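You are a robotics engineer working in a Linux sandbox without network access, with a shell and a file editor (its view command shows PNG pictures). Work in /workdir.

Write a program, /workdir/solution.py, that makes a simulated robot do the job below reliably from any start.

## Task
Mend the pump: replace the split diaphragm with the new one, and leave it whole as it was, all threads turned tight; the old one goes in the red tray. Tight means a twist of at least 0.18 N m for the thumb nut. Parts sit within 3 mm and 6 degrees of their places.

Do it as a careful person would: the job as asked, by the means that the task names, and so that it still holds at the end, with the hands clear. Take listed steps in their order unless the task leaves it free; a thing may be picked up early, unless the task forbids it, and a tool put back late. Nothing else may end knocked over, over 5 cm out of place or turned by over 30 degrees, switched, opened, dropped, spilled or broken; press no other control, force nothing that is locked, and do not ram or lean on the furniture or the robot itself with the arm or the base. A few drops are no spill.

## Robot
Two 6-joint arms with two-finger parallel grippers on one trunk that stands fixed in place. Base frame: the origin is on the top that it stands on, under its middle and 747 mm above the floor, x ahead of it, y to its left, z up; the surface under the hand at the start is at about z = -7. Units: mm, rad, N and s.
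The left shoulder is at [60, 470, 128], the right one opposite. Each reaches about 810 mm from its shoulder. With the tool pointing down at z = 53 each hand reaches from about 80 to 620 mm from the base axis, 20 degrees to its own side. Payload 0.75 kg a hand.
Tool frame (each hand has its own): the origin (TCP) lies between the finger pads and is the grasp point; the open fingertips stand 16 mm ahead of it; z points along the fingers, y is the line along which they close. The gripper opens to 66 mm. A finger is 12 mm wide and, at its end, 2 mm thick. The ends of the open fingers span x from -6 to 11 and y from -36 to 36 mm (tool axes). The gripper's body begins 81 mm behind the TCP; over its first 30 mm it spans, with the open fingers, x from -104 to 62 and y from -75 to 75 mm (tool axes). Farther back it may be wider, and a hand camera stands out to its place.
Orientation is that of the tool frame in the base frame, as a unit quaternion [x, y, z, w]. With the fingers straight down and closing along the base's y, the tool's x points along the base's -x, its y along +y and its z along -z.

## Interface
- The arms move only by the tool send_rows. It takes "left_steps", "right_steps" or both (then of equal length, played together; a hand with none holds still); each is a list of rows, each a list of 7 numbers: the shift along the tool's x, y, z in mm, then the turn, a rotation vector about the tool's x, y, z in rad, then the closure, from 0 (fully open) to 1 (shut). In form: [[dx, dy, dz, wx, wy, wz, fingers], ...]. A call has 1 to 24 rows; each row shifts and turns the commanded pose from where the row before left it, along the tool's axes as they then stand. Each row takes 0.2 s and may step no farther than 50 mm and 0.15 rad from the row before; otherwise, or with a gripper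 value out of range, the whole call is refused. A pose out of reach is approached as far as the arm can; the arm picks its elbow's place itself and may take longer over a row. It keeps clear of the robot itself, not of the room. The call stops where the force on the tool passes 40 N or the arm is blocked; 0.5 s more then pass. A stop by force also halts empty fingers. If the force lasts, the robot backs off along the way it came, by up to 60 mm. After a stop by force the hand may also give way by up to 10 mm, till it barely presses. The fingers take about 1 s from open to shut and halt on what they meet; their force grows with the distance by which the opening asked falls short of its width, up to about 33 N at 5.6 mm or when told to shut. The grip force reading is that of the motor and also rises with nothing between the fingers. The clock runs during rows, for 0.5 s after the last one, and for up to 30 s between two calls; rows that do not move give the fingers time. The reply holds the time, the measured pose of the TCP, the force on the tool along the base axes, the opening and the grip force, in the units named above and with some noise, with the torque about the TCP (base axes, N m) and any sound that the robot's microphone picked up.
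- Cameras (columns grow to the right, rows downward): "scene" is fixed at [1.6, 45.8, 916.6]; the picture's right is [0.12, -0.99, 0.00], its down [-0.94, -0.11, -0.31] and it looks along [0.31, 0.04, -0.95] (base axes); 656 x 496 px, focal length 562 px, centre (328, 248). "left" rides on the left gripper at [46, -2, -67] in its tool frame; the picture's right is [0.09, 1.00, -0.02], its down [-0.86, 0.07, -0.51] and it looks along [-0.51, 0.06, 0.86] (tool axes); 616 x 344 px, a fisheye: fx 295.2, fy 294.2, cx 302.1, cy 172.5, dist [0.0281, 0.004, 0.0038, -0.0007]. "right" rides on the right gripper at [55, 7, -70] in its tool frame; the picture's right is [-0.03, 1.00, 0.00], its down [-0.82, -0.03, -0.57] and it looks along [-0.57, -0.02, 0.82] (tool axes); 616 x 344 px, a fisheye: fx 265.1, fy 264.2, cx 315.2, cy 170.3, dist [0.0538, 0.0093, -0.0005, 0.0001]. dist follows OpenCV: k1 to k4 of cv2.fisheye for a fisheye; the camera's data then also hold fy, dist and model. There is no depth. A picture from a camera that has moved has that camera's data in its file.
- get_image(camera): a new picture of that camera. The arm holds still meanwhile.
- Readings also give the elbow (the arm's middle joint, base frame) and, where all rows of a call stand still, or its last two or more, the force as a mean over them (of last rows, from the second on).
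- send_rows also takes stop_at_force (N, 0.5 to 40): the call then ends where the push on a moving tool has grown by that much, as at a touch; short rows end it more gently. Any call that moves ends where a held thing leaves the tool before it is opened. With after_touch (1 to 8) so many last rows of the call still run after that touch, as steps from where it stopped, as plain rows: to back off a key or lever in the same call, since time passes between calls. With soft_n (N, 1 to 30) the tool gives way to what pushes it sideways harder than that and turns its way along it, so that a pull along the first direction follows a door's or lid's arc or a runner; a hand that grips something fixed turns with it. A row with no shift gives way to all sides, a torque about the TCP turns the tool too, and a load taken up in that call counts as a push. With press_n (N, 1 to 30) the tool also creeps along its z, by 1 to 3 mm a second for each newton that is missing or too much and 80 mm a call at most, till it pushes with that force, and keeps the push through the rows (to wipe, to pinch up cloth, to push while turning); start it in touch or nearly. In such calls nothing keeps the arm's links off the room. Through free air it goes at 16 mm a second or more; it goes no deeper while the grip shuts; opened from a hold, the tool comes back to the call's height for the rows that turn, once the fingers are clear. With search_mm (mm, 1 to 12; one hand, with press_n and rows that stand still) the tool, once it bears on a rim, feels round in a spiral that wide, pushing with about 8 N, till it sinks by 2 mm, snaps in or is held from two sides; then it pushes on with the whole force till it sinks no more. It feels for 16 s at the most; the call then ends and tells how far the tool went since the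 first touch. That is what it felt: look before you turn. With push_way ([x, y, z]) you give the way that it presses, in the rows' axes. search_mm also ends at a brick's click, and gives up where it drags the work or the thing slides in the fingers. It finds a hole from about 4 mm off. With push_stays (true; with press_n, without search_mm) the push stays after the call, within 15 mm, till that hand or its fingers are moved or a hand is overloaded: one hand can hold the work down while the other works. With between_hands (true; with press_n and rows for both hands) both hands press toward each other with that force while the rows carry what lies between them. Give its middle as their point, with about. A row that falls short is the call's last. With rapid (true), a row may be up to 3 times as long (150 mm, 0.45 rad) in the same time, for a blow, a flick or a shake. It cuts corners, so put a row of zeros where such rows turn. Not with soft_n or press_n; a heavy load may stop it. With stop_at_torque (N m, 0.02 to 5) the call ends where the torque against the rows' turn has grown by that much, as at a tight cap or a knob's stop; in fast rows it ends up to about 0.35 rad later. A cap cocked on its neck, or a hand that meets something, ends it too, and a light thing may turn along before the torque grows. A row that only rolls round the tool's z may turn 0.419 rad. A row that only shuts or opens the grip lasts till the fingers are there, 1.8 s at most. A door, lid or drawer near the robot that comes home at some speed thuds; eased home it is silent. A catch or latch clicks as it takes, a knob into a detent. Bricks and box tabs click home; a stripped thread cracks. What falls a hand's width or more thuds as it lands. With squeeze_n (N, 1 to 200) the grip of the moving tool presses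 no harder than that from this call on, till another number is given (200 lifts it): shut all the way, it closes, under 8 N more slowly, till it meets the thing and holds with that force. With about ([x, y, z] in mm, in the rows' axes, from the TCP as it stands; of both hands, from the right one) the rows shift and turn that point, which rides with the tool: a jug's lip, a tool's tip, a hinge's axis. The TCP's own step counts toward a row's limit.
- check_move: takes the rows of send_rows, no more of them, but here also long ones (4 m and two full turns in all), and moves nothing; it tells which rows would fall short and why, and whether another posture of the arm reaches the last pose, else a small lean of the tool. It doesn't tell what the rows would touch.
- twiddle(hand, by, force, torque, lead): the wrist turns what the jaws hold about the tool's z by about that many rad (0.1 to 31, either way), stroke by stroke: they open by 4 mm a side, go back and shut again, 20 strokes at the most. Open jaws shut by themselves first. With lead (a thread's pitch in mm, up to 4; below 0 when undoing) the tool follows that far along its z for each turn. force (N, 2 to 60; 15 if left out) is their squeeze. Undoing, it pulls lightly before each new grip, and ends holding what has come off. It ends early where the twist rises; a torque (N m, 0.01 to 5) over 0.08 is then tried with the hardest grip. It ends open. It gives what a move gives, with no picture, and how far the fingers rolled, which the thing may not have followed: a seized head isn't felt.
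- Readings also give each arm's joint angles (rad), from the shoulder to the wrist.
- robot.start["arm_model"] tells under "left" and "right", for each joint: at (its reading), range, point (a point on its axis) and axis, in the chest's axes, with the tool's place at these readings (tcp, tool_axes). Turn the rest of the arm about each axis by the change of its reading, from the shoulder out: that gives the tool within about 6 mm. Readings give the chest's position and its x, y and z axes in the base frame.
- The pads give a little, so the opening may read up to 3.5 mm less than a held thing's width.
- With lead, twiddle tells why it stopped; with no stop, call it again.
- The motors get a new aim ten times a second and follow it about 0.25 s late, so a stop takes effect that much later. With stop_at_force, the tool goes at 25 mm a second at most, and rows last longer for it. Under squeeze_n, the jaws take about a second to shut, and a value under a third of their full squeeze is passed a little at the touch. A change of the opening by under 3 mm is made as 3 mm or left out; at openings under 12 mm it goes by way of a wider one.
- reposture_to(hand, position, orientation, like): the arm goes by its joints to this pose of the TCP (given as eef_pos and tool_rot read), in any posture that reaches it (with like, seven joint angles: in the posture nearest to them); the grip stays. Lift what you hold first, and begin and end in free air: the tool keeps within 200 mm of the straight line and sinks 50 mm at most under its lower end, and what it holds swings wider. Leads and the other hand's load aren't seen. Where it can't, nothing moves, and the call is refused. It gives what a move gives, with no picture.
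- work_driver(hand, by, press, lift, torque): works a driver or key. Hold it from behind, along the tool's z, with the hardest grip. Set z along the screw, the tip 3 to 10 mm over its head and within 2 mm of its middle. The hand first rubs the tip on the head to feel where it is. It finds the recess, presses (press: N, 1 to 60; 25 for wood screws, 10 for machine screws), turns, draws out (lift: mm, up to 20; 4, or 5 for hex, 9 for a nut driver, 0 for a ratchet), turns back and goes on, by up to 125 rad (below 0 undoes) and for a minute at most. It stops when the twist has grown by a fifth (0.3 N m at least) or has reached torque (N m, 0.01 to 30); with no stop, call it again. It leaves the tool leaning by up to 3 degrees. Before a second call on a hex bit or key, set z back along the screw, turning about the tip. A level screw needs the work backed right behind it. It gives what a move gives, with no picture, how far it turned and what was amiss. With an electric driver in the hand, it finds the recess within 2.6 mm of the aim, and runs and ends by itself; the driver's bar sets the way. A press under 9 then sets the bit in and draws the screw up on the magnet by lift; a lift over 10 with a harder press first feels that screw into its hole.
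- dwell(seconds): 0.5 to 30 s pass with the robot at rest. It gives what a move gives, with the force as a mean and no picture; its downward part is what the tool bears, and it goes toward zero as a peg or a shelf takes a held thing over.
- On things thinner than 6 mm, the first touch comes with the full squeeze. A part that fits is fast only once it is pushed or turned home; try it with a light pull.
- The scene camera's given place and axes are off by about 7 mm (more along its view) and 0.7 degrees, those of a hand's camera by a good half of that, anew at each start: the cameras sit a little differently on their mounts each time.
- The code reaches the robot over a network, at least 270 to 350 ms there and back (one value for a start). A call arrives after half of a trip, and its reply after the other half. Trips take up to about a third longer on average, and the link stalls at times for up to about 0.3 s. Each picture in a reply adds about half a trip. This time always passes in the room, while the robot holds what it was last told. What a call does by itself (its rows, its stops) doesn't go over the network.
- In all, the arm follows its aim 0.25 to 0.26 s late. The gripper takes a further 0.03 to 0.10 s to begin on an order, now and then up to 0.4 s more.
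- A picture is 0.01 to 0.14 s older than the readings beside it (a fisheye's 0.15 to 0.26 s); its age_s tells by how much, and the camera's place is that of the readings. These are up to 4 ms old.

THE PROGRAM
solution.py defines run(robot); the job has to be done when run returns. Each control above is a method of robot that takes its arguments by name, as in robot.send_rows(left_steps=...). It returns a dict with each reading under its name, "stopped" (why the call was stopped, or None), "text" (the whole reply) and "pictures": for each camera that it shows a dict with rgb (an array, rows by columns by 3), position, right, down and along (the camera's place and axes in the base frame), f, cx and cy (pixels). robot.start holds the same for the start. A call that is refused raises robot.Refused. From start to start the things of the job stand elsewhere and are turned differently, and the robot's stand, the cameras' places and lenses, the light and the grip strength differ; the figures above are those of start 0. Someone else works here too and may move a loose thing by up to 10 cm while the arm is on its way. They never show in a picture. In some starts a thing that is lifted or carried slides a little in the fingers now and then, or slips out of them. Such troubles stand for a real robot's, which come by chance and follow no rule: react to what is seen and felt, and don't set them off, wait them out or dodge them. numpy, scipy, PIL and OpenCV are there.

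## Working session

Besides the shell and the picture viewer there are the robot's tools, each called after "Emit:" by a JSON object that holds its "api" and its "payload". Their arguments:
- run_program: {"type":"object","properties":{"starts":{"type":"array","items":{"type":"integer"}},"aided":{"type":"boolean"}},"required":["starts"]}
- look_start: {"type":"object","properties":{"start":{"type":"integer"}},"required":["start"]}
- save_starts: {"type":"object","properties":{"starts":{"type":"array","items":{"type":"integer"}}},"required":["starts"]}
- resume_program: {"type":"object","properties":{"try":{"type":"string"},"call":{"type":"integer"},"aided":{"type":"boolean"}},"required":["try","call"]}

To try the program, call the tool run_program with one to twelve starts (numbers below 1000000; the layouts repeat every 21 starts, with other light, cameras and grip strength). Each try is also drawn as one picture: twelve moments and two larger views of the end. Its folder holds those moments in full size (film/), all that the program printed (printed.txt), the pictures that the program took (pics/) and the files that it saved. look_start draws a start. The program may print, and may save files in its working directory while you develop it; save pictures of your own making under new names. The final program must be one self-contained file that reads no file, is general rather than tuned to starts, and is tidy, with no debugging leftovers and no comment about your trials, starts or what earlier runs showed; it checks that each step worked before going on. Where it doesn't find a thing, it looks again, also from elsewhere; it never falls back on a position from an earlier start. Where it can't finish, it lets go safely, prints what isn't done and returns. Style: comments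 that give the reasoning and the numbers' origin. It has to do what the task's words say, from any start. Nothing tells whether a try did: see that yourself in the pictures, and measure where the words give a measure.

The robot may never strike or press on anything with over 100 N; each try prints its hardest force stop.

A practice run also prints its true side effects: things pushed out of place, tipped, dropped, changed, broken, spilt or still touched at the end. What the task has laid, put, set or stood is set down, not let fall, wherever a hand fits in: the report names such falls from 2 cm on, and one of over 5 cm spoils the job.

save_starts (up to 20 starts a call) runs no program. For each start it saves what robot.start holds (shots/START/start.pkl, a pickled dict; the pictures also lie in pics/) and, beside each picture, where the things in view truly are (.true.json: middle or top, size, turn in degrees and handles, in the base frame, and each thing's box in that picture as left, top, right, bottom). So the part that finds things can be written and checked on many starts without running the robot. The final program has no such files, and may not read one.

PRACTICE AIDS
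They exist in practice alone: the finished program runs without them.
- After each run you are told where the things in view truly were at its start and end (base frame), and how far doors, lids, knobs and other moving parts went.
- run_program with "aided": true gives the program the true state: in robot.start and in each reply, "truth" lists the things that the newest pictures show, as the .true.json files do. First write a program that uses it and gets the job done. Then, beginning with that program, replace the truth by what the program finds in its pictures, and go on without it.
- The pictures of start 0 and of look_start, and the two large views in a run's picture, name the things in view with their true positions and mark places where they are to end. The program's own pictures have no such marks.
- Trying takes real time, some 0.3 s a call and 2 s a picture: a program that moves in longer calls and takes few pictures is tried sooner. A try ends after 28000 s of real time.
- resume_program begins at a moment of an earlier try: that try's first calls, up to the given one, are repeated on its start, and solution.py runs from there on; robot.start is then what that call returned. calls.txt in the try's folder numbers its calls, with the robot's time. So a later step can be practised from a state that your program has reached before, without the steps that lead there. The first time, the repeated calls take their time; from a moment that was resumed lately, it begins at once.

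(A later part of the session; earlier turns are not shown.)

```bash
cd /workdir && cat src/20_shape.py src/30_parts.py
```

```text
# ---------------------------------------------------------------- shapes and their edges

DARK = 18.0       # added to grey levels before ratios are taken, so that grain in black stays small
# Rough colours as the cameras show them; only the direction of a contrast is used.
PAINT = {"table": (165, 160, 148), "cover": (62, 60, 58), "vent": (105, 103, 100),
         "wood": (150, 105, 62), "brass": (170, 128, 42), "hole": (35, 32, 28),
         "cream": (170, 160, 132), "blue": (48, 85, 125), "red": (150, 45, 42),
         "rubber": (32, 31, 31), "steel": (135, 135, 135), "copper": (150, 80, 42),
         "iron": (72, 70, 70), "finger": (42, 41, 40)}
COLOURS = np.array(list(PAINT.values()), float)
# Brightness and two colour differences; the latter count more as shadows leave them alone.
OPPONENT = np.array([[1 / 3, 1 / 3, 1 / 3], [1.2, -1.2, 0], [0.6, 0.6, -1.2]], np.float32)


def box(x0, x1, y0, y1, z0, z1, paint, edges=True):
    return [0, (x0 + x1) / 2, (y0 + y1) / 2, (x1 - x0) / 2, (y1 - y0) / 2, z0, z1,
            list(PAINT).index(paint), edges]


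def disc(x, y, radius, z0, z1, paint, edges=True):
    return [1, x, y, radius, radius, z0, z1, list(PAINT).index(paint), edges]


class Shape:
    """A rigid part made of upright boxes and cylinders."""

    def __init__(self, solids, step=2.0):
        self.solids, self.step = np.array(solids, float), step

    def outline(self, eye):
        """Points on all edges and contours as seen from eye: places, tangents, edge numbers."""
        runs = []

        def line(a, b):
            a, b = np.array(a), np.array(b)
            length = np.linalg.norm(b - a)
            if length > 2:
                n = int(np.clip(length / self.step, 2, 24))
                t = (np.arange(n)[:, None] + 0.7) / (n + 0.4)
                runs.append((a + t * (b - a), np.tile((b - a) / length, (n, 1))))

        for is_round, x, y, hx, hy, z0, z1, _, edges in self.solids:
            if not edges:
                continue
            levels = (z1, z0) if z1 - z0 > 0.5 else (z1,)
            if is_round:
                a = np.linspace(0, 2 * np.pi, 4 * int(np.clip(2 * hx / self.step, 3, 12)), False)
                ring = np.c_[np.cos(a), np.sin(a), 0 * a]
                for z in levels:
                    for arc in np.split(ring, 4):
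                        runs.append(([x, y, z] + hx * arc, arc[:, [1, 0, 2]] * [-1, 1, 0]))
                way = np.arctan2(eye[1] - y, eye[0] - x)
                half = np.arccos(min(1.0, hx / np.hypot(eye[0] - x, eye[1] - y)))
                corners = [(x + hx * np.cos(b), y + hx * np.sin(b))
                           for b in (way - half, way + half) if half > 0.3]
            else:
                corners = [(x - hx, y - hy), (x + hx, y - hy), (x + hx, y + hy), (x - hx, y + hy)]
                for z in levels:
                    for i in range(4):
                        line((*corners[i - 1], z), (*corners[i], z))
            for corner in corners:
                line((*corner, z0), (*corner, z1))
        number = np.concatenate([np.full(len(p), i) for i, (p, _) in enumerate(runs)])
        return np.vstack([p for p, _ in runs]), np.vstack([t for _, t in runs]), number

    def cast(self, eye, rays, shrink=0.0):
        """First hit of each ray: how far (in ray lengths), its paint, and the face (0 is level)."""
        is_round, x, y, hx, hy, z0, z1, paint, _ = self.solids.T
        hx, hy = hx - shrink, hy - shrink
        dx, dy, dz = (np.where(abs(rays) < 1e-9, 1e-9, rays).T)[:, :, None]
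        ox, oy = eye[0] - x, eye[1] - y

        def slab(low, high, d):
            return np.minimum(low / d, high / d), np.maximum(low / d, high / d)

        x_in, x_out = slab(-hx - ox, hx - ox, dx)
        y_in, y_out = slab(-hy - oy, hy - oy, dy)
        z_in, z_out = slab(z0 + shrink - eye[2], z1 - shrink - eye[2], dz)
        a, b = dx * dx + dy * dy, dx * ox + dy * oy
        square = b * b - a * (ox * ox + oy * oy - hx * hx)
        root = np.sqrt(np.maximum(square, 0))
        side_in = np.where(is_round, np.where(square > 0, (-b - root) / a, np.inf),
                           np.maximum(x_in, y_in))
        side_out = np.where(is_round, (-b + root) / a, np.minimum(x_out, y_out))
        t = np.maximum(side_in, z_in)
        t[(t > np.minimum(side_out, z_out)) | (t < 0)] = np.inf
        face = np.where(z_in >= side_in, 0, np.where(is_round, 3 + np.arange(len(x)), 1 + (x_in > y_in)))
        first = (np.arange(len(rays)), t.argmin(1))
        return t[first], paint[first[1]].astype(int), face[first]


def trace(scene, rays, shrink=0.0):
    """Casts camera rays at (shape, pose in the camera's frame, size) triples."""
    far, paint, face = np.full(len(rays), np.inf), np.zeros(len(rays), int), np.zeros(len(rays), int)
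    for shape, T, size in scene:
        t, p, f = shape.cast(inv(T)[:3, 3] / size, rays @ T[:3, :3] / size, shrink)
        nearer = t < far
        far[nearer], paint[nearer], face[nearer] = t[nearer], p[nearer], f[nearer]
    return far, paint, face


def visible_edges(picture, scene, index, hidden):
    """The edge points of one thing of the scene that should show, with their expected contrast."""
    shape, T, size = scene[index]
    points, tangents, number = shape.outline(inv(T)[:3, 3] / size)
    X = carry(T, points * size)
    uv = picture.project(X)
    keep = picture.inside(uv) & ~hidden(uv, X)
    keep[keep] = trace(scene, X[keep], 0.02)[0] > 0.9995
    points, number, X, uv = points[keep], number[keep], X[keep], uv[keep]
    along = picture.project(X + 0.1 * tangents[keep] @ T[:3, :3].T) - uv
    normal = unit(along[:, ::-1] * [1, -1])
    (far_a, paint_a, face_a), (far_b, paint_b, face_b) = (
        trace(scene, picture.rays(uv + side * normal)) for side in (-1.3, 1.3))

    def shade(paint, face):                       # the light comes from above
        return np.log(COLOURS[paint] * np.where(face, 0.75, 1.0)[:, None] + DARK) @ OPPONENT.T

    contrast = shade(paint_b, face_b) - shade(paint_a, face_a)
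    known = np.linalg.norm(contrast, axis=1) > 0.36
    # An edge that runs toward the camera is too short to measure.
    keep = (((paint_a != paint_b) | (face_a != face_b))
            & (np.linalg.norm(along, axis=1) * np.linalg.norm(X, axis=1) > 0.025 * picture.focal[0]))
    edges = {"point": points, "uv": uv, "normal": normal, "contrast": unit(contrast), "known": known,
             "number": number + 1000 * index, "thing": np.full(len(uv), index)}
    return {key: value[keep] for key, value in edges.items()}


def edge_strength(picture, edges, uv, blur):
    """How much the places uv (edge points by tries) look like their edges, and the raw slope."""
    du, dv, mean = picture.slopes(blur)
    normal = edges["normal"].astype(np.float32)
    slope = sample(du, uv) * normal[:, None, :1] + sample(dv, uv) * normal[:, None, 1:]
    step = (slope / sample(mean, uv)) @ OPPONENT.T
    whole = np.sqrt(np.einsum("ijk,ijk->ij", step, step)) + 1e-6
    agree = np.maximum(np.einsum("ijk,ik->ij", step, edges["contrast"].astype(np.float32)), 0)
    return np.where(edges["known"][:, None], agree * agree / whole, 0.6 * whole), slope


def find_edges(picture, edges, uv, reach, blur):
    """The likeliest edge within reach pixels across each point: offset, weight, and way to bright."""
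    offsets = np.arange(-reach - 1, reach + 2, dtype=np.float32)
    strength, slope = edge_strength(
        picture, edges, uv[:, None] + offsets[None, :, None] * edges["normal"][:, None], blur)
    steep = np.linalg.norm(slope, axis=2)
    peak = (steep[:, 1:-1] >= steep[:, :-2]) & (steep[:, 1:-1] > steep[:, 2:])
    sure = peak * strength[:, 1:-1] ** 2 / (strength[:, 1:-1] ** 2 + 0.13 ** 2)
    rows = np.arange(len(uv))
    best = (sure * np.exp(-(offsets[1:-1] / reach) ** 2)).argmax(1)
    before, top, after = steep[rows, best], steep[rows, best + 1], steep[rows, best + 2]
    fraction = np.clip(0.5 * (after - before) / np.maximum(2 * top - before - after, 1e-6), -0.5, 0.5)
    weight = sure[rows, best] * (sure[rows, best] > 0.15) * picture.inside(uv)
    return offsets[best + 1] + fraction, weight, np.tanh(slope[rows, best + 1].mean(1) / 60)


def align(picture, edges, flow, start=None):
    """Fits edge points to a picture.

    flow (points by 2 by unknowns) tells how the points move in the picture per standard deviation
    of each unknown. Returns the unknowns, their information matrix, and each point's misfit and
    support (0 to 1).
    """
    count, unknowns = len(flow), flow.shape[2]
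    across = np.einsum("ij,ijk->ik", edges["normal"], flow)
    spread = np.sqrt((flow ** 2).sum((1, 2)).mean() / 2)          # pixels of doubt
    # Errors along one edge go together, so a long edge counts like a few points only.
    _, which, members = np.unique(edges["number"], return_inverse=True, return_counts=True)
    trust = np.where(edges["known"], 1.0, 0.4) / (0.5 ** 2 + members[which] * 0.3 ** 2)

    def refine(u, reaches):
        for reach in reaches:
            offset, weight, bright = find_edges(picture, edges, edges["uv"] + flow @ u, reach,
                                                0.8 if reach < 6 else 1.6)
            # One more unknown: bright areas bleed over dark ones by a fraction of a pixel.
            A, target = np.c_[across, 0.3 * bright], across @ u + offset
            misfit = offset
            for _ in range(3):
                support = weight / (1 + (misfit / (0.45 * reach)) ** 2) ** 2
                w = support * trust * min(1.0, (3 / reach) ** 2)
                information = A.T @ (A * w[:, None]) + np.eye(unknowns + 1)
                solution = np.linalg.solve(information, A.T @ (w * target))
                misfit = target - A @ solution
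            u = solution[:-1]
        merit = 2 * (support * trust).sum() - 0.5 * u @ u
        return merit, u, np.linalg.inv(information)[:-1, :-1], misfit, support

    if start is not None:
        return refine(start, (3, 2, 2))[1:]
    guesses = [np.zeros(unknowns)]
    if spread > 1.5:
        # Too unsure to go to the nearest edge: try poses drawn from the doubt, coarse to fine.
        rng = np.random.default_rng(0)
        some = rng.choice(count, min(count, 220), False, trust / trust.sum())
        few = {key: value[some] for key, value in edges.items()}
        tries, width = 1.2 * rng.standard_normal((2500, unknowns)), 0.4
        for blur in (3.2, 1.6, 1.6) if spread > 7 else (1.6, 1.6):
            uv = few["uv"][:, None] + (flow[some] @ tries.T).transpose(0, 2, 1)
            strength = edge_strength(picture, few, uv, blur)[0]
            score = (strength / (strength + 0.3)).mean(0) - 0.0005 * (tries ** 2).sum(1)
            kept = []
            for i in np.argsort(-score)[:200]:
                if all(np.abs(uv[:, i] - uv[:, k]).mean() > 0.7 * blur for k in kept):
                    kept.append(i)
                if len(kept) == 12:
                    break
            best = tries[kept]
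            jitter = width * rng.standard_normal((len(best), 90, unknowns)) * rng.random((1, 90, 1))
            tries, width = np.vstack([best, (best[:, None] + jitter).reshape(-1, unknowns)]), width * 0.6
        guesses += list(best[:5])
    fits = [refine(u, (5, 3, 2) if spread > 1.0 else (3, 2)) for u in guesses]
    return refine(max(fits, key=lambda fit: fit[0])[1], (3, 2, 2))[1:]


# ---------------------------------------------------------------- the parts, in mm at size 1

STUD_X = 68.0
DECK = 12.0
COVER_HIGH = 49.0
NUT_HIGH, NUT_RADIUS = 13.0, 12.4

COVER = Shape([box(-80, 80, -28.6, 28.6, 0, COVER_HIGH, "cover"),
               box(-75.5, 75.5, -29, 29, 5.5, 42.5, "wood")]
              + [box(x - 1.25, x + 1.25, -18, 18, 49, 49.4, "vent") for x in range(-36, 37, 8)], 3.0)
NUT = Shape([disc(0, 0, NUT_RADIUS, 0, NUT_HIGH, "brass"), disc(0, 0, 3.3, 12.9, 13.05, "hole")])
CHASSIS = Shape([box(-80, 80, -28.5, 28.5, 4, DECK, "cream")])

# One finger's outline in the tool frame, y counted outward from the gripping face.
FINGER = np.array([(-19.1, 4.83, -31.8), (-1.6, 0, 16.1), (8.3, 0, 16.1), (8.3, 1.8, 16.1),
                   (15.85, 18.4, -21.8)])
FINGER_ROOT = np.array([(23, 23, -30), (23, 90, -30), (-24, 90, -66), (-26, 6, -60)])
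TIP = 16.0
```

```bash
cd /workdir && cat src/40_world.py src/50_arm.py
```

```text
# ---------------------------------------------------------------- what the robot knows

class Failed(Exception):
    """A step can't be done."""


class Thing:
    def __init__(self, shape, scaled):
        self.shape, self.scaled = shape, scaled
        self.parent, self.anchor = "table", np.eye(4)


class World:
    """A Kalman filter over the arms' calibration, the parts' size and every thing's pose.

    A thing's pose is parent * anchor * small unknown step; the parent is the table, the pump or
    a hand. Pictures update it through the edges of the shapes.
    """

    def __init__(self):
        self.x, self.doubt, self.where = np.zeros(0), np.zeros((0, 0)), {}
        self.things, self.arms = {}, {}
        self.reset("table", [6.0], -5.0)                 # the top's height, known to about 1 cm
        self.reset("size", [0.05], 1.0)                  # all pump parts share one size
        self.reset("scene", [6, 6, 10, 0.01, 0.01, 0.01])   # that camera's stated error

    def reset(self, name, sigma, value=0.0):
        if name not in self.where:
            n = len(sigma)
            self.where[name] = slice(len(self.x), len(self.x) + n)
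            self.x, self.doubt = np.pad(self.x, (0, n)), np.pad(self.doubt, (0, n))
        s = self.where[name]
        self.doubt[s], self.doubt[:, s] = 0, 0
        self.x[s], self.doubt[s, s] = value, np.diag(np.square(sigma))

    def __getitem__(self, name):
        return self.x[self.where[name]]

    @property
    def size(self):
        return self["size"][0]

    @property
    def table(self):
        return self["table"][0]

    def loosen(self, name, shift=0.0, lift=0.0, tilt=0.0, turn=0.0):
        """Admits that a thing may have moved, along and about its own axes."""
        s = self.where[name]
        sigma = np.r_[np.broadcast_to(shift, 2), lift, np.broadcast_to(tilt, 2), turn]
        self.doubt[s, s] += np.diag(sigma ** 2)

    def add(self, name, shape, parent, anchor, scaled=True, **doubt):
        self.things[name] = Thing(shape, scaled)
        self.put(name, parent, anchor, **doubt)

    def put(self, name, parent, anchor, **doubt):
        self.things[name].parent, self.things[name].anchor = parent, anchor
        self.reset(name, np.zeros(6))
        self.loosen(name, **doubt)

    def hand_to(self, name, parent, **doubt):
        """Leaves a thing where it is, but lets it ride with another parent from now on."""
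        anchor = inv(self.pose(parent)) @ self.pose(name)
        if parent == "pump":
            anchor[:3, 3] /= self.size
        self.put(name, parent, anchor, **doubt)

    def pose(self, name):
        if name == "table":
            return frame(np.eye(3), [0, 0, self.table])
        if name in self.arms:
            return self.arms[name].pose
        thing = self.things[name]
        anchor = thing.anchor
        if thing.parent == "pump":
            anchor = frame(anchor[:3, :3], anchor[:3, 3] * self.size)
        return self.pose(thing.parent) @ anchor @ from_six(self[name])

    def camera(self, picture):
        if picture.name == "scene":
            return picture.read @ from_six(self["scene"])
        arm = self.arms[picture.name]
        return arm.pose @ arm.mount

    def in_view(self, picture, name):
        thing = self.things[name]
        return thing.shape, inv(self.camera(picture)) @ self.pose(name), self.size if thing.scaled else 1.0

    def _fit(self, picture, get_edges, get_transform, need, rounds):
        """One filter update from edges; kept only if the share `need` of them was found."""
        prior, active = self.x, np.flatnonzero(self.doubt.diagonal() > 0)
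        root = np.zeros((len(prior), len(active)))
        root[active] = np.linalg.cholesky(self.doubt[np.ix_(active, active)] + 1e-14 * np.eye(len(active)))
        white, share = None, 0.0
        for _ in range(rounds):
            edges, around, T = get_edges(), self.x, get_transform()
            if edges["known"].sum() < 10:
                share = 0.0
                break
            X, points = carry(T, edges["point"]), np.c_[edges["point"], np.ones(len(edges["uv"]))]
            lens = np.stack([picture.project(X + step) - edges["uv"] for step in 0.01 * np.eye(3)], -1) * 100
            change = np.zeros((3, 4, len(prior)))
            for i in active:
                self.x = around + 1e-5 * (np.arange(len(prior)) == i)
                change[..., i] = (get_transform() - T)[:3] * 1e5
            flow = lens @ np.einsum("ijk,nj->nik", change @ root, points)
            _, strength, modes = np.linalg.svd(flow.reshape(-1, len(active)), full_matrices=False)
            modes = modes[:7][strength[:7] > 1e-3].T     # a pose and a size: seven ways to move
            flow = flow @ modes
            start = None if white is None else modes.T @ white
            if start is not None:
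                edges["uv"] = edges["uv"] - flow @ start
            u, left, _, support = align(picture, edges, flow, start)
            white = modes @ u
            self.x = prior + root @ white
            share = float(np.mean(support[edges["known"]] > 0.3))
            picture.fits.pop() if start is not None else 0  #DEV
            picture.fits.append(dict(edges, uv=edges["uv"] + flow @ u, sup=support, u=u))  #DEV
            if np.abs(flow @ (u if start is None else u - start)).max() < 2.5:
                break
        if share < need or white is None:
            self.x = prior
        else:
            gain = root @ modes
            self.doubt = self.doubt - gain @ (np.eye(len(u)) - left) @ gain.T
        return share

    def see(self, picture, name, need=0.5):
        """Updates what is known from one thing's edges; returns the share of them found."""
        names = list(self.things)

        def edges():
            scene = [self.in_view(picture, other) for other in names]
            return visible_edges(picture, scene, names.index(name), self.finger_mask(picture))

        def transform():
            _, T, size = self.in_view(picture, name)
            return T * [size, size, size, 1]

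        share = self._fit(picture, edges, transform, need, 3)
        log("see", picture, name, share)  #DEV
        return share

    def see_fingers(self, picture):
        """Finds the camera's true place on the hand from the outline of the fingers."""
        arm = self.arms[picture.name]
        ends = np.array([(FINGER[k:k + 2] + [0, arm.width / 2, 0]) * [1, side, 1]
                         for side in (-1, 1) for k in (0, 1, 3)])
        ends[:3] = ends[:3, ::-1].copy()                 # so that all normals point outward
        t = np.linspace(0.1, 0.9, 16)[None, :, None]
        points = (ends[:, :1] + t * (ends[:, 1:] - ends[:, :1])).reshape(-1, 3)
        tangents = np.repeat(unit(ends[:, 1] - ends[:, 0]), 16, 0)

        def edges():
            uv, ahead = (picture.project(carry(inv(arm.mount), p)) for p in (points, points + tangents))
            return {"point": points, "uv": uv, "normal": unit((ahead - uv)[:, ::-1] * [1, -1]),
                    "contrast": np.tile([1.0, 0, 0], (len(uv), 1)), "known": np.ones(len(uv), bool),
                    "number": np.arange(len(uv)) // 16}

        share = self._fit(picture, edges, lambda: inv(arm.mount), 0.85, 3)
        log("see", picture, "fingers", share)  #DEV
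        return share >= 0.85

    def finger_mask(self, picture):
        mask = np.zeros(picture.size[::-1], np.uint8)
        if picture.name in self.arms:
            arm = self.arms[picture.name]
            corners = np.vstack([FINGER, FINGER_ROOT]) + [0, arm.width / 2, 0]
            rim = np.vstack([np.linspace(corners[i - 1], c, 8) for i, c in enumerate(corners)])
            for side in (-1, 1):
                uv = picture.project(carry(inv(arm.mount), rim * [1, side, 1]))
                cv2.fillPoly(mask, [np.round(uv).astype(np.int32)], 1)
            mask = cv2.dilate(mask, np.ones((7, 7), np.uint8))
        picture.mask = mask  #DEV
        return lambda uv, X: sample(mask, uv[None])[0] > 0


# ---------------------------------------------------------------- the arms

JOINTS = [0, 1, 3, 4, 5, 6]        # the third of the seven readings is a fixed joint
# Half of the band within which friction holds each joint while its aim moves (rad).
STICK = np.array([0.003, 0.017, 0.006, 0.004, 0.005, 0.003])
WIDEST = 66.0


def pointing(yaw, lean=0.0):
    """Tool axes for fingers down and the camera looking along yaw; lean swings the tips that way."""
    return rot([0, 0, yaw]) @ rot([0, -lean, 0]) @ np.diag([-1.0, 1.0, -1.0])


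class Arm:
    """One arm. Poses are true ones: the readings corrected by the world's calibration."""

    def __init__(self, robot, world, side):
        self.robot, self.world, self.side = robot, world, side
        start, model = robot.start, robot.start["arm_model"][side]
        chest = np.array(start["chest position"])
        self.zero, self.limits = np.array(model["at"])[JOINTS], np.array(model["range"])[JOINTS]
        self.pivots, self.axes = np.array(model["point"])[JOINTS] + chest, unit(np.array(model["axis"])[JOINTS])
        self.home = frame(Rotation.from_matrix(np.transpose(model["tool_axes"])).as_matrix(),
                          np.array(model["tcp"]) + chest)
        self.take(start)
        self.stated_mount = inv(self.read) @ Picture(start["pictures"][side]).read
        self.aim, self.closure = self.q.copy(), 1 - self.width / WIDEST
        self.lead = np.zeros(6)
        world.arms[side] = self
        # The readings err by an offset in each joint, larger in the wrist, and a shift of the foot.
        world.reset(side + " joints", [0.012, 0.012, 0.012, 0.04, 0.04, 0.045, 5, 5, 4])
        world.reset(side + " mount", [4, 4, 5, 0.005, 0.005, 0.005])
        self.shake()

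    def shake(self):
        """What the calibration leaves unexplained is new after every move."""
        self.world.reset(self.side + " play", [0.25, 0.25, 0.3, 0.002, 0.002, 0.002])

    def take(self, reply):
        side = self.side
        self.read = frame(Rotation.from_quat(reply[side + "_tool_rot"]).as_matrix(), reply[side + "_eef_pos"])
        coarse = np.array(reply[side + "_joint angles"])[JOINTS]
        # The position is read more finely than the joints, so it sharpens their angles.
        T, J = self.chain(coarse)
        self.q = coarse + J[:3].T @ np.linalg.solve(J[:3] @ J[:3].T + 3e3 * np.eye(3), self.read[:3, 3] - T[:3, 3])
        self.width = reply[side + "_grip_width"]
        self.force = np.array(reply[side + "_contact_force"])
        self._pose = None, None

    def chain(self, q):
        """The tool's pose and Jacobian at joint angles q."""
        T, axes, pivots = np.eye(4), [], []
        for axis, pivot, angle in zip(self.axes, self.pivots, q - self.zero):
            axes.append(T[:3, :3] @ axis)
            pivots.append(T[:3, :3] @ pivot + T[:3, 3])
            R = rot(axis * angle)
            T = T @ frame(R, pivot - R @ pivot)
        T = T @ self.home
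        return T, np.vstack([np.cross(axes, T[:3, 3] - pivots).T, np.transpose(axes)])

    @property
    def pose(self):
        errors = np.r_[self.world[self.side + " joints"], self.world[self.side + " play"]]
        if self._pose[0] != errors.tobytes():
            true = at(*errors[6:9]) @ self.chain(self.q + errors[:6])[0]
            self._pose = errors.tobytes(), true @ inv(self.chain(self.q)[0]) @ self.read @ from_six(errors[9:])
        return self._pose[1].copy()

    @property
    def mount(self):
        return self.stated_mount @ from_six(self.world[self.side + " mount"])

    def joints_for(self, T, near=None):
        """The joint readings at which the tool truly is at T, or None if it is out of reach."""
        errors = self.world[self.side + " joints"]
        T = at(*-errors[6:]) @ T
        if near is None:                                  # start from the first posture, swung round
            swing = [np.arctan2(*(p[:2, 3] - self.pivots[0, :2])[::-1]) for p in (T, self.home)]
            near = self.zero + [wrap(swing[0] - swing[1]) * self.axes[0, 2], 0, 0, 0, 0, 0]
            near[5] += wrap(heading(T) - heading(self.chain(near)[0])) * np.sign(self.axes[5, 2])
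        q = near + errors[:6]
        for _ in range(30):
            now, J = self.chain(q)
            step = np.linalg.lstsq(J, np.r_[T[:3, 3] - now[:3, 3], rotvec(T[:3, :3] @ now[:3, :3].T)], None)[0]
            q = q + step / max(1.0, np.abs(step).max() / 0.4)
            if np.abs(step).max() < 1e-4:
                q = wrap(q - errors[:6])
                # A nearly straight elbow makes the arm stiff and hard to aim: keep 0.25 rad off.
                margin = np.array([0.05, 0.05, 0.25, 0.05, 0.05, 0.03])
                fits = np.all((q > self.limits[:, 0] + margin) & (q < self.limits[:, 1] - margin))
                return q if fits and abs(q[3]) < 1.5 else None
        return None

    def call(self, control, **arguments):
        reply = getattr(self.robot, control)(**arguments)
        for arm in self.world.arms.values():
            arm.take(reply)
        self.shake()
        log("call", self, control, arguments, reply)  #DEV
        return reply

    def look(self):
        picture = Picture(self.robot.get_image(camera=self.side)["pictures"][self.side])
        picture.name = self.side
        self.read, self._pose = picture.read @ inv(self.stated_mount), (None, None)
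        log("picture", picture)  #DEV
        return picture

    def rows_to(self, aims):
        """Rows that take the commanded pose through the given joint aims."""
        rows, last = [], self.chain(self.aim)[0]
        for aim in aims:
            T = self.chain(aim)[0]
            step = to_six(inv(last) @ T)
            n = int(max(np.linalg.norm(step[:3]) / 49, np.linalg.norm(step[3:]) / 0.148)) + 1
            for i in range(n):
                shift = rot(step[3:] * i / n).T @ step[:3] / n
                rows.append([*map(float, shift), *map(float, step[3:] / n), float(self.closure)])
            last = T
        return rows

    def send(self, aims, **options):
        """Plays joint aims; then works out where the aim must be from how the joints followed."""
        rows = self.rows_to(aims)
        for i in range(0, len(rows), 24):
            reply = self.call("send_rows", **{self.side + "_steps": rows[i:i + 24]}, **options)
            if reply["stopped"]:
                self.aim = self.q.copy()
                return reply
        self.aim = np.array(aims[-1])
        return reply

    def path(self, T, step, start=None):
        """Joint readings along the straight line to T, with the wrist rolling the way it can."""
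        q, first = (self.q, self.pose) if start is None else start
        goal = self.joints_for(T)
        if goal is None:
            raise Failed("a pose is out of reach")
        errors = self.world[self.side + " joints"]
        n = int(max(np.linalg.norm(T[:3, 3] - first[:3, 3]) / step, np.abs(goal - q)[3:].max() / 0.13)) + 1
        path = []
        for t in np.arange(1, n) / n:
            between = q + t * (goal - q)
            R = self.chain(between + errors[:6])[0][:3, :3]
            exact = self.joints_for(frame(R, first[:3, 3] + t * (T[:3, 3] - first[:3, 3])), between)
            path.append(between if exact is None or abs(exact[5] - between[5]) > 1.5 else exact)
        return path + [goal]

    def led(self, path):
        """Aims that lead each joint by its friction band in the way that it has to go."""
        aims, last, lead = [], self.q, np.clip(self.aim - self.q, -STICK, STICK)
        for q in path:
            way = np.clip((q - last) / 0.0015, -1, 1)
            lead = lead * (1 - abs(way)) + way * STICK * 0.9
            aims.append(q + lead)
            last = q
        return aims

    def move(self, *poses, step=25.0, **options):
        """A free move through the poses; the end is right to within a few millimetres."""
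        path, start = [], None
        for T in poses:
            path += self.path(T, step, start)
            start = path[-1], T
        reply = self.send(self.led(path), **options)
        self.aim = self.q + np.clip(self.aim - self.q, -1.3 * STICK, 1.3 * STICK)
        log("move", self, poses[-1], path[-1])  #DEV
        return reply

    def miss(self, T):
        """How far the fingertips are off T: sideways (mm), in height (mm), in angle (rad)."""
        now = self.pose
        gap = carry(T, [0, 0, TIP]) - carry(now, [0, 0, TIP])
        return np.hypot(*gap[:2]), abs(gap[2]), np.linalg.norm(rotvec(T[:3, :3] @ now[:3, :3].T))

    def settle(self, T, side=0.5, height=1.0, tries=7):
        """Nudges the joints until the tool is at T."""
        for _ in range(tries):
            if np.all(np.array(self.miss(T)) < [side, height, 0.012]):
                return True
            goal = self.joints_for(T, self.q)
            if goal is None:
                raise Failed("a pose is out of reach")
            before, q0 = self.aim.copy(), self.q.copy()  #DEV
            self.send(self.led([goal]))
            log("move", self, T, goal)  #DEV
        return False

    def open(self, width=WIDEST, **options):
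        self.closure = float(np.clip(1 - width / WIDEST, 0, 1))
        return self.call("send_rows", **{self.side + "_steps": [[0.0] * 6 + [self.closure]] * 3}, **options)
```

```bash
cd /workdir && cat dev/build.py dev/hooks.py dev/e1.py dev/e2.py dev/kin0.py
```

```text
import sys,glob,re
src=''.join(open(f).read() for f in sorted(glob.glob('/workdir/src/*.py')))
if len(sys.argv)>1:
    src+='\n'+open('/workdir/dev/hooks.py').read()+''.join(open(f).read() if f.endswith('.py') else f+'\n' for f in sys.argv[1:])
else:
    src=''.join(l for l in src.splitlines(True) if '#DEV' not in l).rstrip()+'\n'
compile(src,'solution.py','exec')
open('/workdir/solution.py','w').write(src)
# ======== development harness
import pickle, os, sys, time
np.set_printoptions(precision=1, suppress=True, linewidth=220)
class Logger:
    def __init__(s,robot,n=0):
        s._r=robot; s.Refused=robot.Refused; s.start=robot.start; s._f=open('log.pkl','wb'); s.n=n; s._put('start',{},robot.start); s.truth=robot.start.get('truth')
        global LOG,OUT; LOG=s; OUT=open('out.txt','w',buffering=1); os.makedirs('ov',exist_ok=True); s.pic=None
    def _put(s,n,kw,r):
        r=dict(r,n=s.n); r['pictures']={c:dict(p,rgb=cv2.imencode('.png',p['rgb'])[1]) for c,p in r.get('pictures',{}).items()}
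        pickle.dump((n,kw,r),s._f); s._f.flush()
    def note(s,**kw): pickle.dump(('note',kw,{'pictures':{},'n':s.n}),s._f); s._f.flush()
    def __getattr__(s,n):
        if n.startswith('_'): raise AttributeError(n)
        def f(**kw):
            flush_pic()
            r=getattr(s._r,n)(**kw); s.n+=1; s._put(n,kw,r); s.truth=r.get('truth') or s.truth; return r
        return f
def say(*a): print(LOG.n,*a,file=OUT)
def extra(r):
    return [l for l in r['text'].split('\n') if not l.startswith(('clock','left_','right_','chest','left joints allow','right joints allow'))]
def world_state(w):
    return dict(x=w.x.copy(),doubt=w.doubt.copy(),where=dict(w.where),things={k:(next((n for n,v in globals().items() if v is t.shape),t.shape.solids),t.scaled,t.parent,t.anchor) for k,t in w.things.items()},
      arms={k:{a:b for a,b in vars(v).items() if a not in('robot','world')} for k,v in w.arms.items()})
def world_from(d,robot=None):
    w=World(); w.x,w.doubt,w.where=d['x'].copy(),d['doubt'].copy(),dict(d['where'])
    for k,(sh,sc,pa,an) in d['things'].items():
        t=w.things[k]=Thing(globals()[sh] if isinstance(sh,str) else Shape(sh),sc); t.parent,t.anchor=pa,an
    for k,v in d['arms'].items():
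        a=w.arms[k]=Arm.__new__(Arm); vars(a).update(v); a.robot,a.world=robot,w
    return w
def overlay(p,k=2):
    im=cv2.resize((255*(p.rgb[...,::-1]/255)**0.75).astype(np.uint8),None,fx=k,fy=k,interpolation=cv2.INTER_CUBIC)
    for ed in p.fits:
        for a,s,kn in zip(ed['uv'],ed['sup'],ed['known']): cv2.circle(im,tuple(np.round((a+.5)*k-.5).astype(int)),1,((0,255,0) if kn else (255,255,0)) if s>0.3 else (0,0,255) if kn else (255,0,255),-1)
    return im
def flush_pic():
    p=LOG.pic
    if p is not None:
        cv2.imwrite(f'ov/{p.n:04d}.jpg',overlay(p),[1,92]); LOG.pic=None; LOG.note(after=world_state(WORLD))
def truth_err(name):
    key={'pump':'air pump','cover':'pump cover','nut':'thumb nut','new':'new diaphragm','old':'split diaphragm','tray':'red tray','board':'spares board'}.get(name.split()[0],name.split()[0])
    c=[t for t in (LOG.truth or []) if (t['name']==key or key in('cap','lever') and TRUTHNAME[key] in t['name']) and 'centre' in t]
    if not c: return ''
    T=WORLD.pose(name); so=WORLD.things[name].shape.solids; s=WORLD.size
    m=carry(T,s*np.array([-6 if name=='pump' else ((so[:,1]-so[:,3]).min()+(so[:,1]+so[:,3]).max())/2,0,(so[:,6].max()+(0 if name=='pump' else so[:,5].min()))/2]))
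    t=min(c,key=lambda t:np.linalg.norm(m-t['centre'])); return f"| err {m-t['centre']} tilt {t['tilt']} yaw {t['yaw']}"
TRUTHNAME={'cap':'cap','lever':'arm'}
def log(kind,*a):
    if kind=='picture': a[0].fits=[]; a[0].n=LOG.n; LOG.pic=a[0]; LOG.note(before=world_state(WORLD))
    elif kind=='see':
        p,name,share=a; t=''
        if name in WORLD.things:
            T=WORLD.pose(name); rel=inv(WORLD.pose(WORLD.things[name].parent))@T
            t=f"at {T[:3,3]} yaw {np.degrees(heading(T)):.1f} tilt {np.degrees(np.arccos(min(1,T[2,2]))):.1f} in {WORLD.things[name].parent} {rel[:3,3]} s {WORLD.size:.3f} {truth_err(name)}"
        say(f"   see {name} {share:.2f} |u| {np.linalg.norm(p.fits[-1]['u']) if p.fits else 0:.1f}",t)
    elif kind=='call':
        arm,c,kw,r=a; say(f"{r['clock']}s {arm.side[0]} {c}",{k:(len(v) if k.endswith('steps') else v) for k,v in kw.items()},arm.pose[:3,3],'F',arm.force,'M',r[arm.side+'_wrist_torque'],'w',arm.width,r[arm.side+'_gripper_force'],r['stopped'] or '',extra(r) or '')
    elif kind=='move':
        arm,T,q=a; say('      miss',carry(arm.pose,[0,0,16])-carry(T,[0,0,16]),'dq',1000*(arm.q-q),'lead',1000*(arm.aim-arm.q)); LOG.note(side=arm.side,q=arm.q,aim=arm.aim,goal=q)
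    else: say('#',kind,*a)
def view(arm,target,yaw,dist,lean=0,roll=0):
    R=pointing(yaw,lean)@rot([roll,0,0]); M=arm.mount
    d=R@unit(np.array([-0.3,0,0.95]))
    return frame(R,target-d*dist-R@M[:3,3])
def ck(name):
    flush_pic(); pickle.dump((LOG.n,world_state(WORLD)),open(f'ck_{name}.pkl','wb')); print('ck',name,LOG.n)
def tr(): say([(t['name'],t['centre'],t['size'],t['yaw'],t['tilt'],t['foot_top_z']) for t in LOG.truth if 'tilt' in t and t['name'] not in ('red tray','spares board','air pump leaflet','new diaphragm')])
def run(robot):
    global WORLD
    robot=Logger(robot); w=WORLD=World(); L=Arm(robot,w,'left'); R=Arm(robot,w,'right')
    T={t['name']:t for t in robot.start['truth']}; c=T['pump cover']; yaw=np.radians(c['yaw'])
    w.reset('size',[0.02],c['size'][0]/160)
    w.add('pump',CHASSIS,'table',at(*c['centre'][:2],0,yaw),shift=1,turn=.01)
    w.add('cover',COVER,'pump',at(z=DECK))
    for n,x in (('nut a',-68),('nut b',68)): w.add(n,NUT,'pump',at(x,0,62),lift=1,shift=.1)
    R.move(frame(pointing(0),[280,-420,260]))
    L.move(frame(pointing(-.5),[200,240,120]))
    for g in (66,30): L.open(g); w.see_fingers(L.look())
    L.open()
    mid=carry(w.pose('pump'),[0,0,50])
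    def look(names=('cover','nut a','nut b')):
        p=L.look()
        for n in names: w.see(p,n)
    for dy,dist,lean,roll in ((1.5,200,0,0),(1.3,150,.35,0),(0.6,160,-.2,.3),(0,180,.3,0),(-.7,160,0,-.3),(-1.5,150,.3,0),(0,170,0,0)):
        L.move(view(L,mid,yaw+dy,dist,lean,roll)); look()
    ck('cal')
    for n,spot in (('nut a',[150,200]),('nut b',[210,220])):
        N=w.pose(n); G=frame(pointing(yaw),N[:3,3]+[0,0,TIP+2])
        L.move(at(z=45)@G); L.open(45); L.move(at(z=22)@G); L.settle(at(z=20)@G); look()
        N=w.pose(n); G=frame(pointing(yaw),N[:3,3]+[0,0,TIP+2])
        L.move(at(z=2)@G,step=5); L.settle(G); look(); ck(n[-1])
        L.open(0); look(); tr()
        for i in range(3):
            r=L.call('twiddle',hand='left',by=-15,lead=-1.0,force=20); L.aim=L.q.copy()
            w.loosen('pump',shift=2,turn=.02); w.loosen(n,lift=3,shift=.5); look(); tr()
            if L.width<25: break
        w.hand_to(n,'left',shift=1,lift=1,tilt=.03)
        L.move(at(z=30)@L.pose,step=5); look(); tr()
        G=frame(pointing(yaw),[*spot,w.table+TIP+3]); L.move(at(z=90)@G,at(z=10)@G); look([n]); L.settle(G); look([n]); L.open(45); w.hand_to(n,'table',shift=1,lift=1); L.move(at(z=100)@G); look([n]); tr()
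    ck('nuts')
import numpy as np, pickle, os, time, sys, cv2
from scipy.spatial.transform import Rotation as Rot
def rv2m(v): return Rot.from_rotvec(v).as_matrix()
def m2rv(R): return Rot.from_matrix(R).as_rotvec()
def pose(r,h): return np.array(r[h+'_eef_pos'],float), Rot.from_quat(r[h+'_tool_rot']).as_matrix()
def down(yaw,pitch=0,roll=0):
    return Rot.from_euler('z',yaw,degrees=True).as_matrix()@Rot.from_euler('y',-pitch,degrees=True).as_matrix()@Rot.from_euler('x',roll,degrees=True).as_matrix()@np.diag([-1.,1,-1])
IDX=[0,1,3,4,5,6]
class Kin:
    def __init__(s,start,h):
        m=start['arm_model'][h]; c=np.array(start['chest position']); 
        c=np.array([0,0,128.])
        s.q0=np.array(m['at'])[IDX]; s.pt=np.array(m['point'])[IDX]+c; s.ax=np.array(m['axis'])[IDX]
        s.ax/=np.linalg.norm(s.ax,axis=1)[:,None]
        s.tcp=np.array(m['tcp'])+c; s.R0=Rot.from_matrix(np.array(m['tool_axes']).T).as_matrix()
        s.range=np.array(m['range'])[IDX]
    def fk(s,q,jac=False):
        R=np.eye(3);t=np.zeros(3);A=[];P=[]
        for i in range(6):
            A.append(R@s.ax[i]);P.append(R@s.pt[i]+t)
            Ri=rv2m(s.ax[i]*(q[i]-s.q0[i]))
            t=R@(s.pt[i]-Ri@s.pt[i])+t;R=R@Ri
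        p=R@s.tcp+t;R=R@s.R0
        if not jac: return p,R
        A=np.array(A);P=np.array(P)
        return p,R,np.vstack([np.cross(A,p-P).T,A.T])
    def ik(s,p,R,q):
        q=np.array(q,float)
        for i in range(30):
            a,B,J=s.fk(q,True); e=np.r_[p-a,m2rv(R@B.T)]
            d=np.linalg.solve(J,e); q+=d*min(1,0.4/np.abs(d).max()) if np.abs(d).max()>0 else 0
            if np.abs(d).max()<1e-7: break
        return q
class Logger:
    def __init__(s,robot):
        s._r=robot; s.Refused=robot.Refused; s.start=robot.start; s._f=open('log.pkl','wb'); s._put('start',{},robot.start); s.n=0
    def _put(s,n,kw,r):
        r=dict(r); r['pictures']={c:dict(p,rgb=cv2.imencode('.png',p['rgb'])[1]) for c,p in r.get('pictures',{}).items()}
        pickle.dump((n,kw,r),s._f); s._f.flush()
    def note(s,**kw): pickle.dump(('note',kw,{'pictures':{}}),s._f); s._f.flush()
    def __getattr__(s,n):
        def f(**kw):
            r=getattr(s._r,n)(**kw); s.n+=1; s._put(n,kw,r); return r
        return f
def load(path):
    import glob
    if not os.path.exists(path): path=glob.glob(f'/workdir/runs/{int(path):03d}_*/log.pkl')[0]
    out=[]
    with open(path,'rb') as f:
        while True:
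            try: n,kw,r=pickle.load(f)
            except EOFError: return out
            for p in r['pictures'].values(): p['rgb']=cv2.imdecode(p['rgb'],1)
            out.append((n,kw,r))
class Simple:
    def __init__(s,robot,h):
        s.robot=robot;s.h=h;s.cmd=pose(robot.start,h);s.kin=Kin(robot.start,h) if 'arm_model' in robot.start else None; s.r=robot.start; s.g=0
    def move(s,p,R,g=None,step=25,still=0,**kw):
        if g is not None: s.g=g
        h=s.h;p0,R0=s.cmd; p=np.array(p,float)
        rv=m2rv(R0.T@R)
        n=int(max(1,np.ceil(np.linalg.norm(p-p0)/step),np.ceil(np.linalg.norm(rv)/0.12)))
        rows=[];Rc=R0
        for i in range(n):
            rows.append([*(Rc.T@(p-p0)/n),*(rv/n),s.g]); Rc=Rc@rv2m(rv/n)
        rows+=[[0]*6+[s.g]]*still
        rows=[[float(x) for x in r] for r in rows]
        for k in range(0,len(rows),24):
            r=s.robot.send_rows(**{h+'_steps':rows[k:k+24]},**kw)
        s.cmd=(p,R); s.r=r
        s.robot.note(h=h,cmd=s.cmd)
        pm,Rm=pose(r,h)
        print(s.robot.n,h,'to',p.round(1),'err',(pm-p).round(1),np.degrees(m2rv(Rm@R.T)).round(2),r['stopped'],r[h+'_contact_force'],r[h+'_grip_width'],r['clock'],extra(r))
        return r
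def extra(r):
    return [l for l in r['text'].split('\n') if not l.startswith(('clock','left_','right_','chest','left joints allow','right joints allow'))]
```

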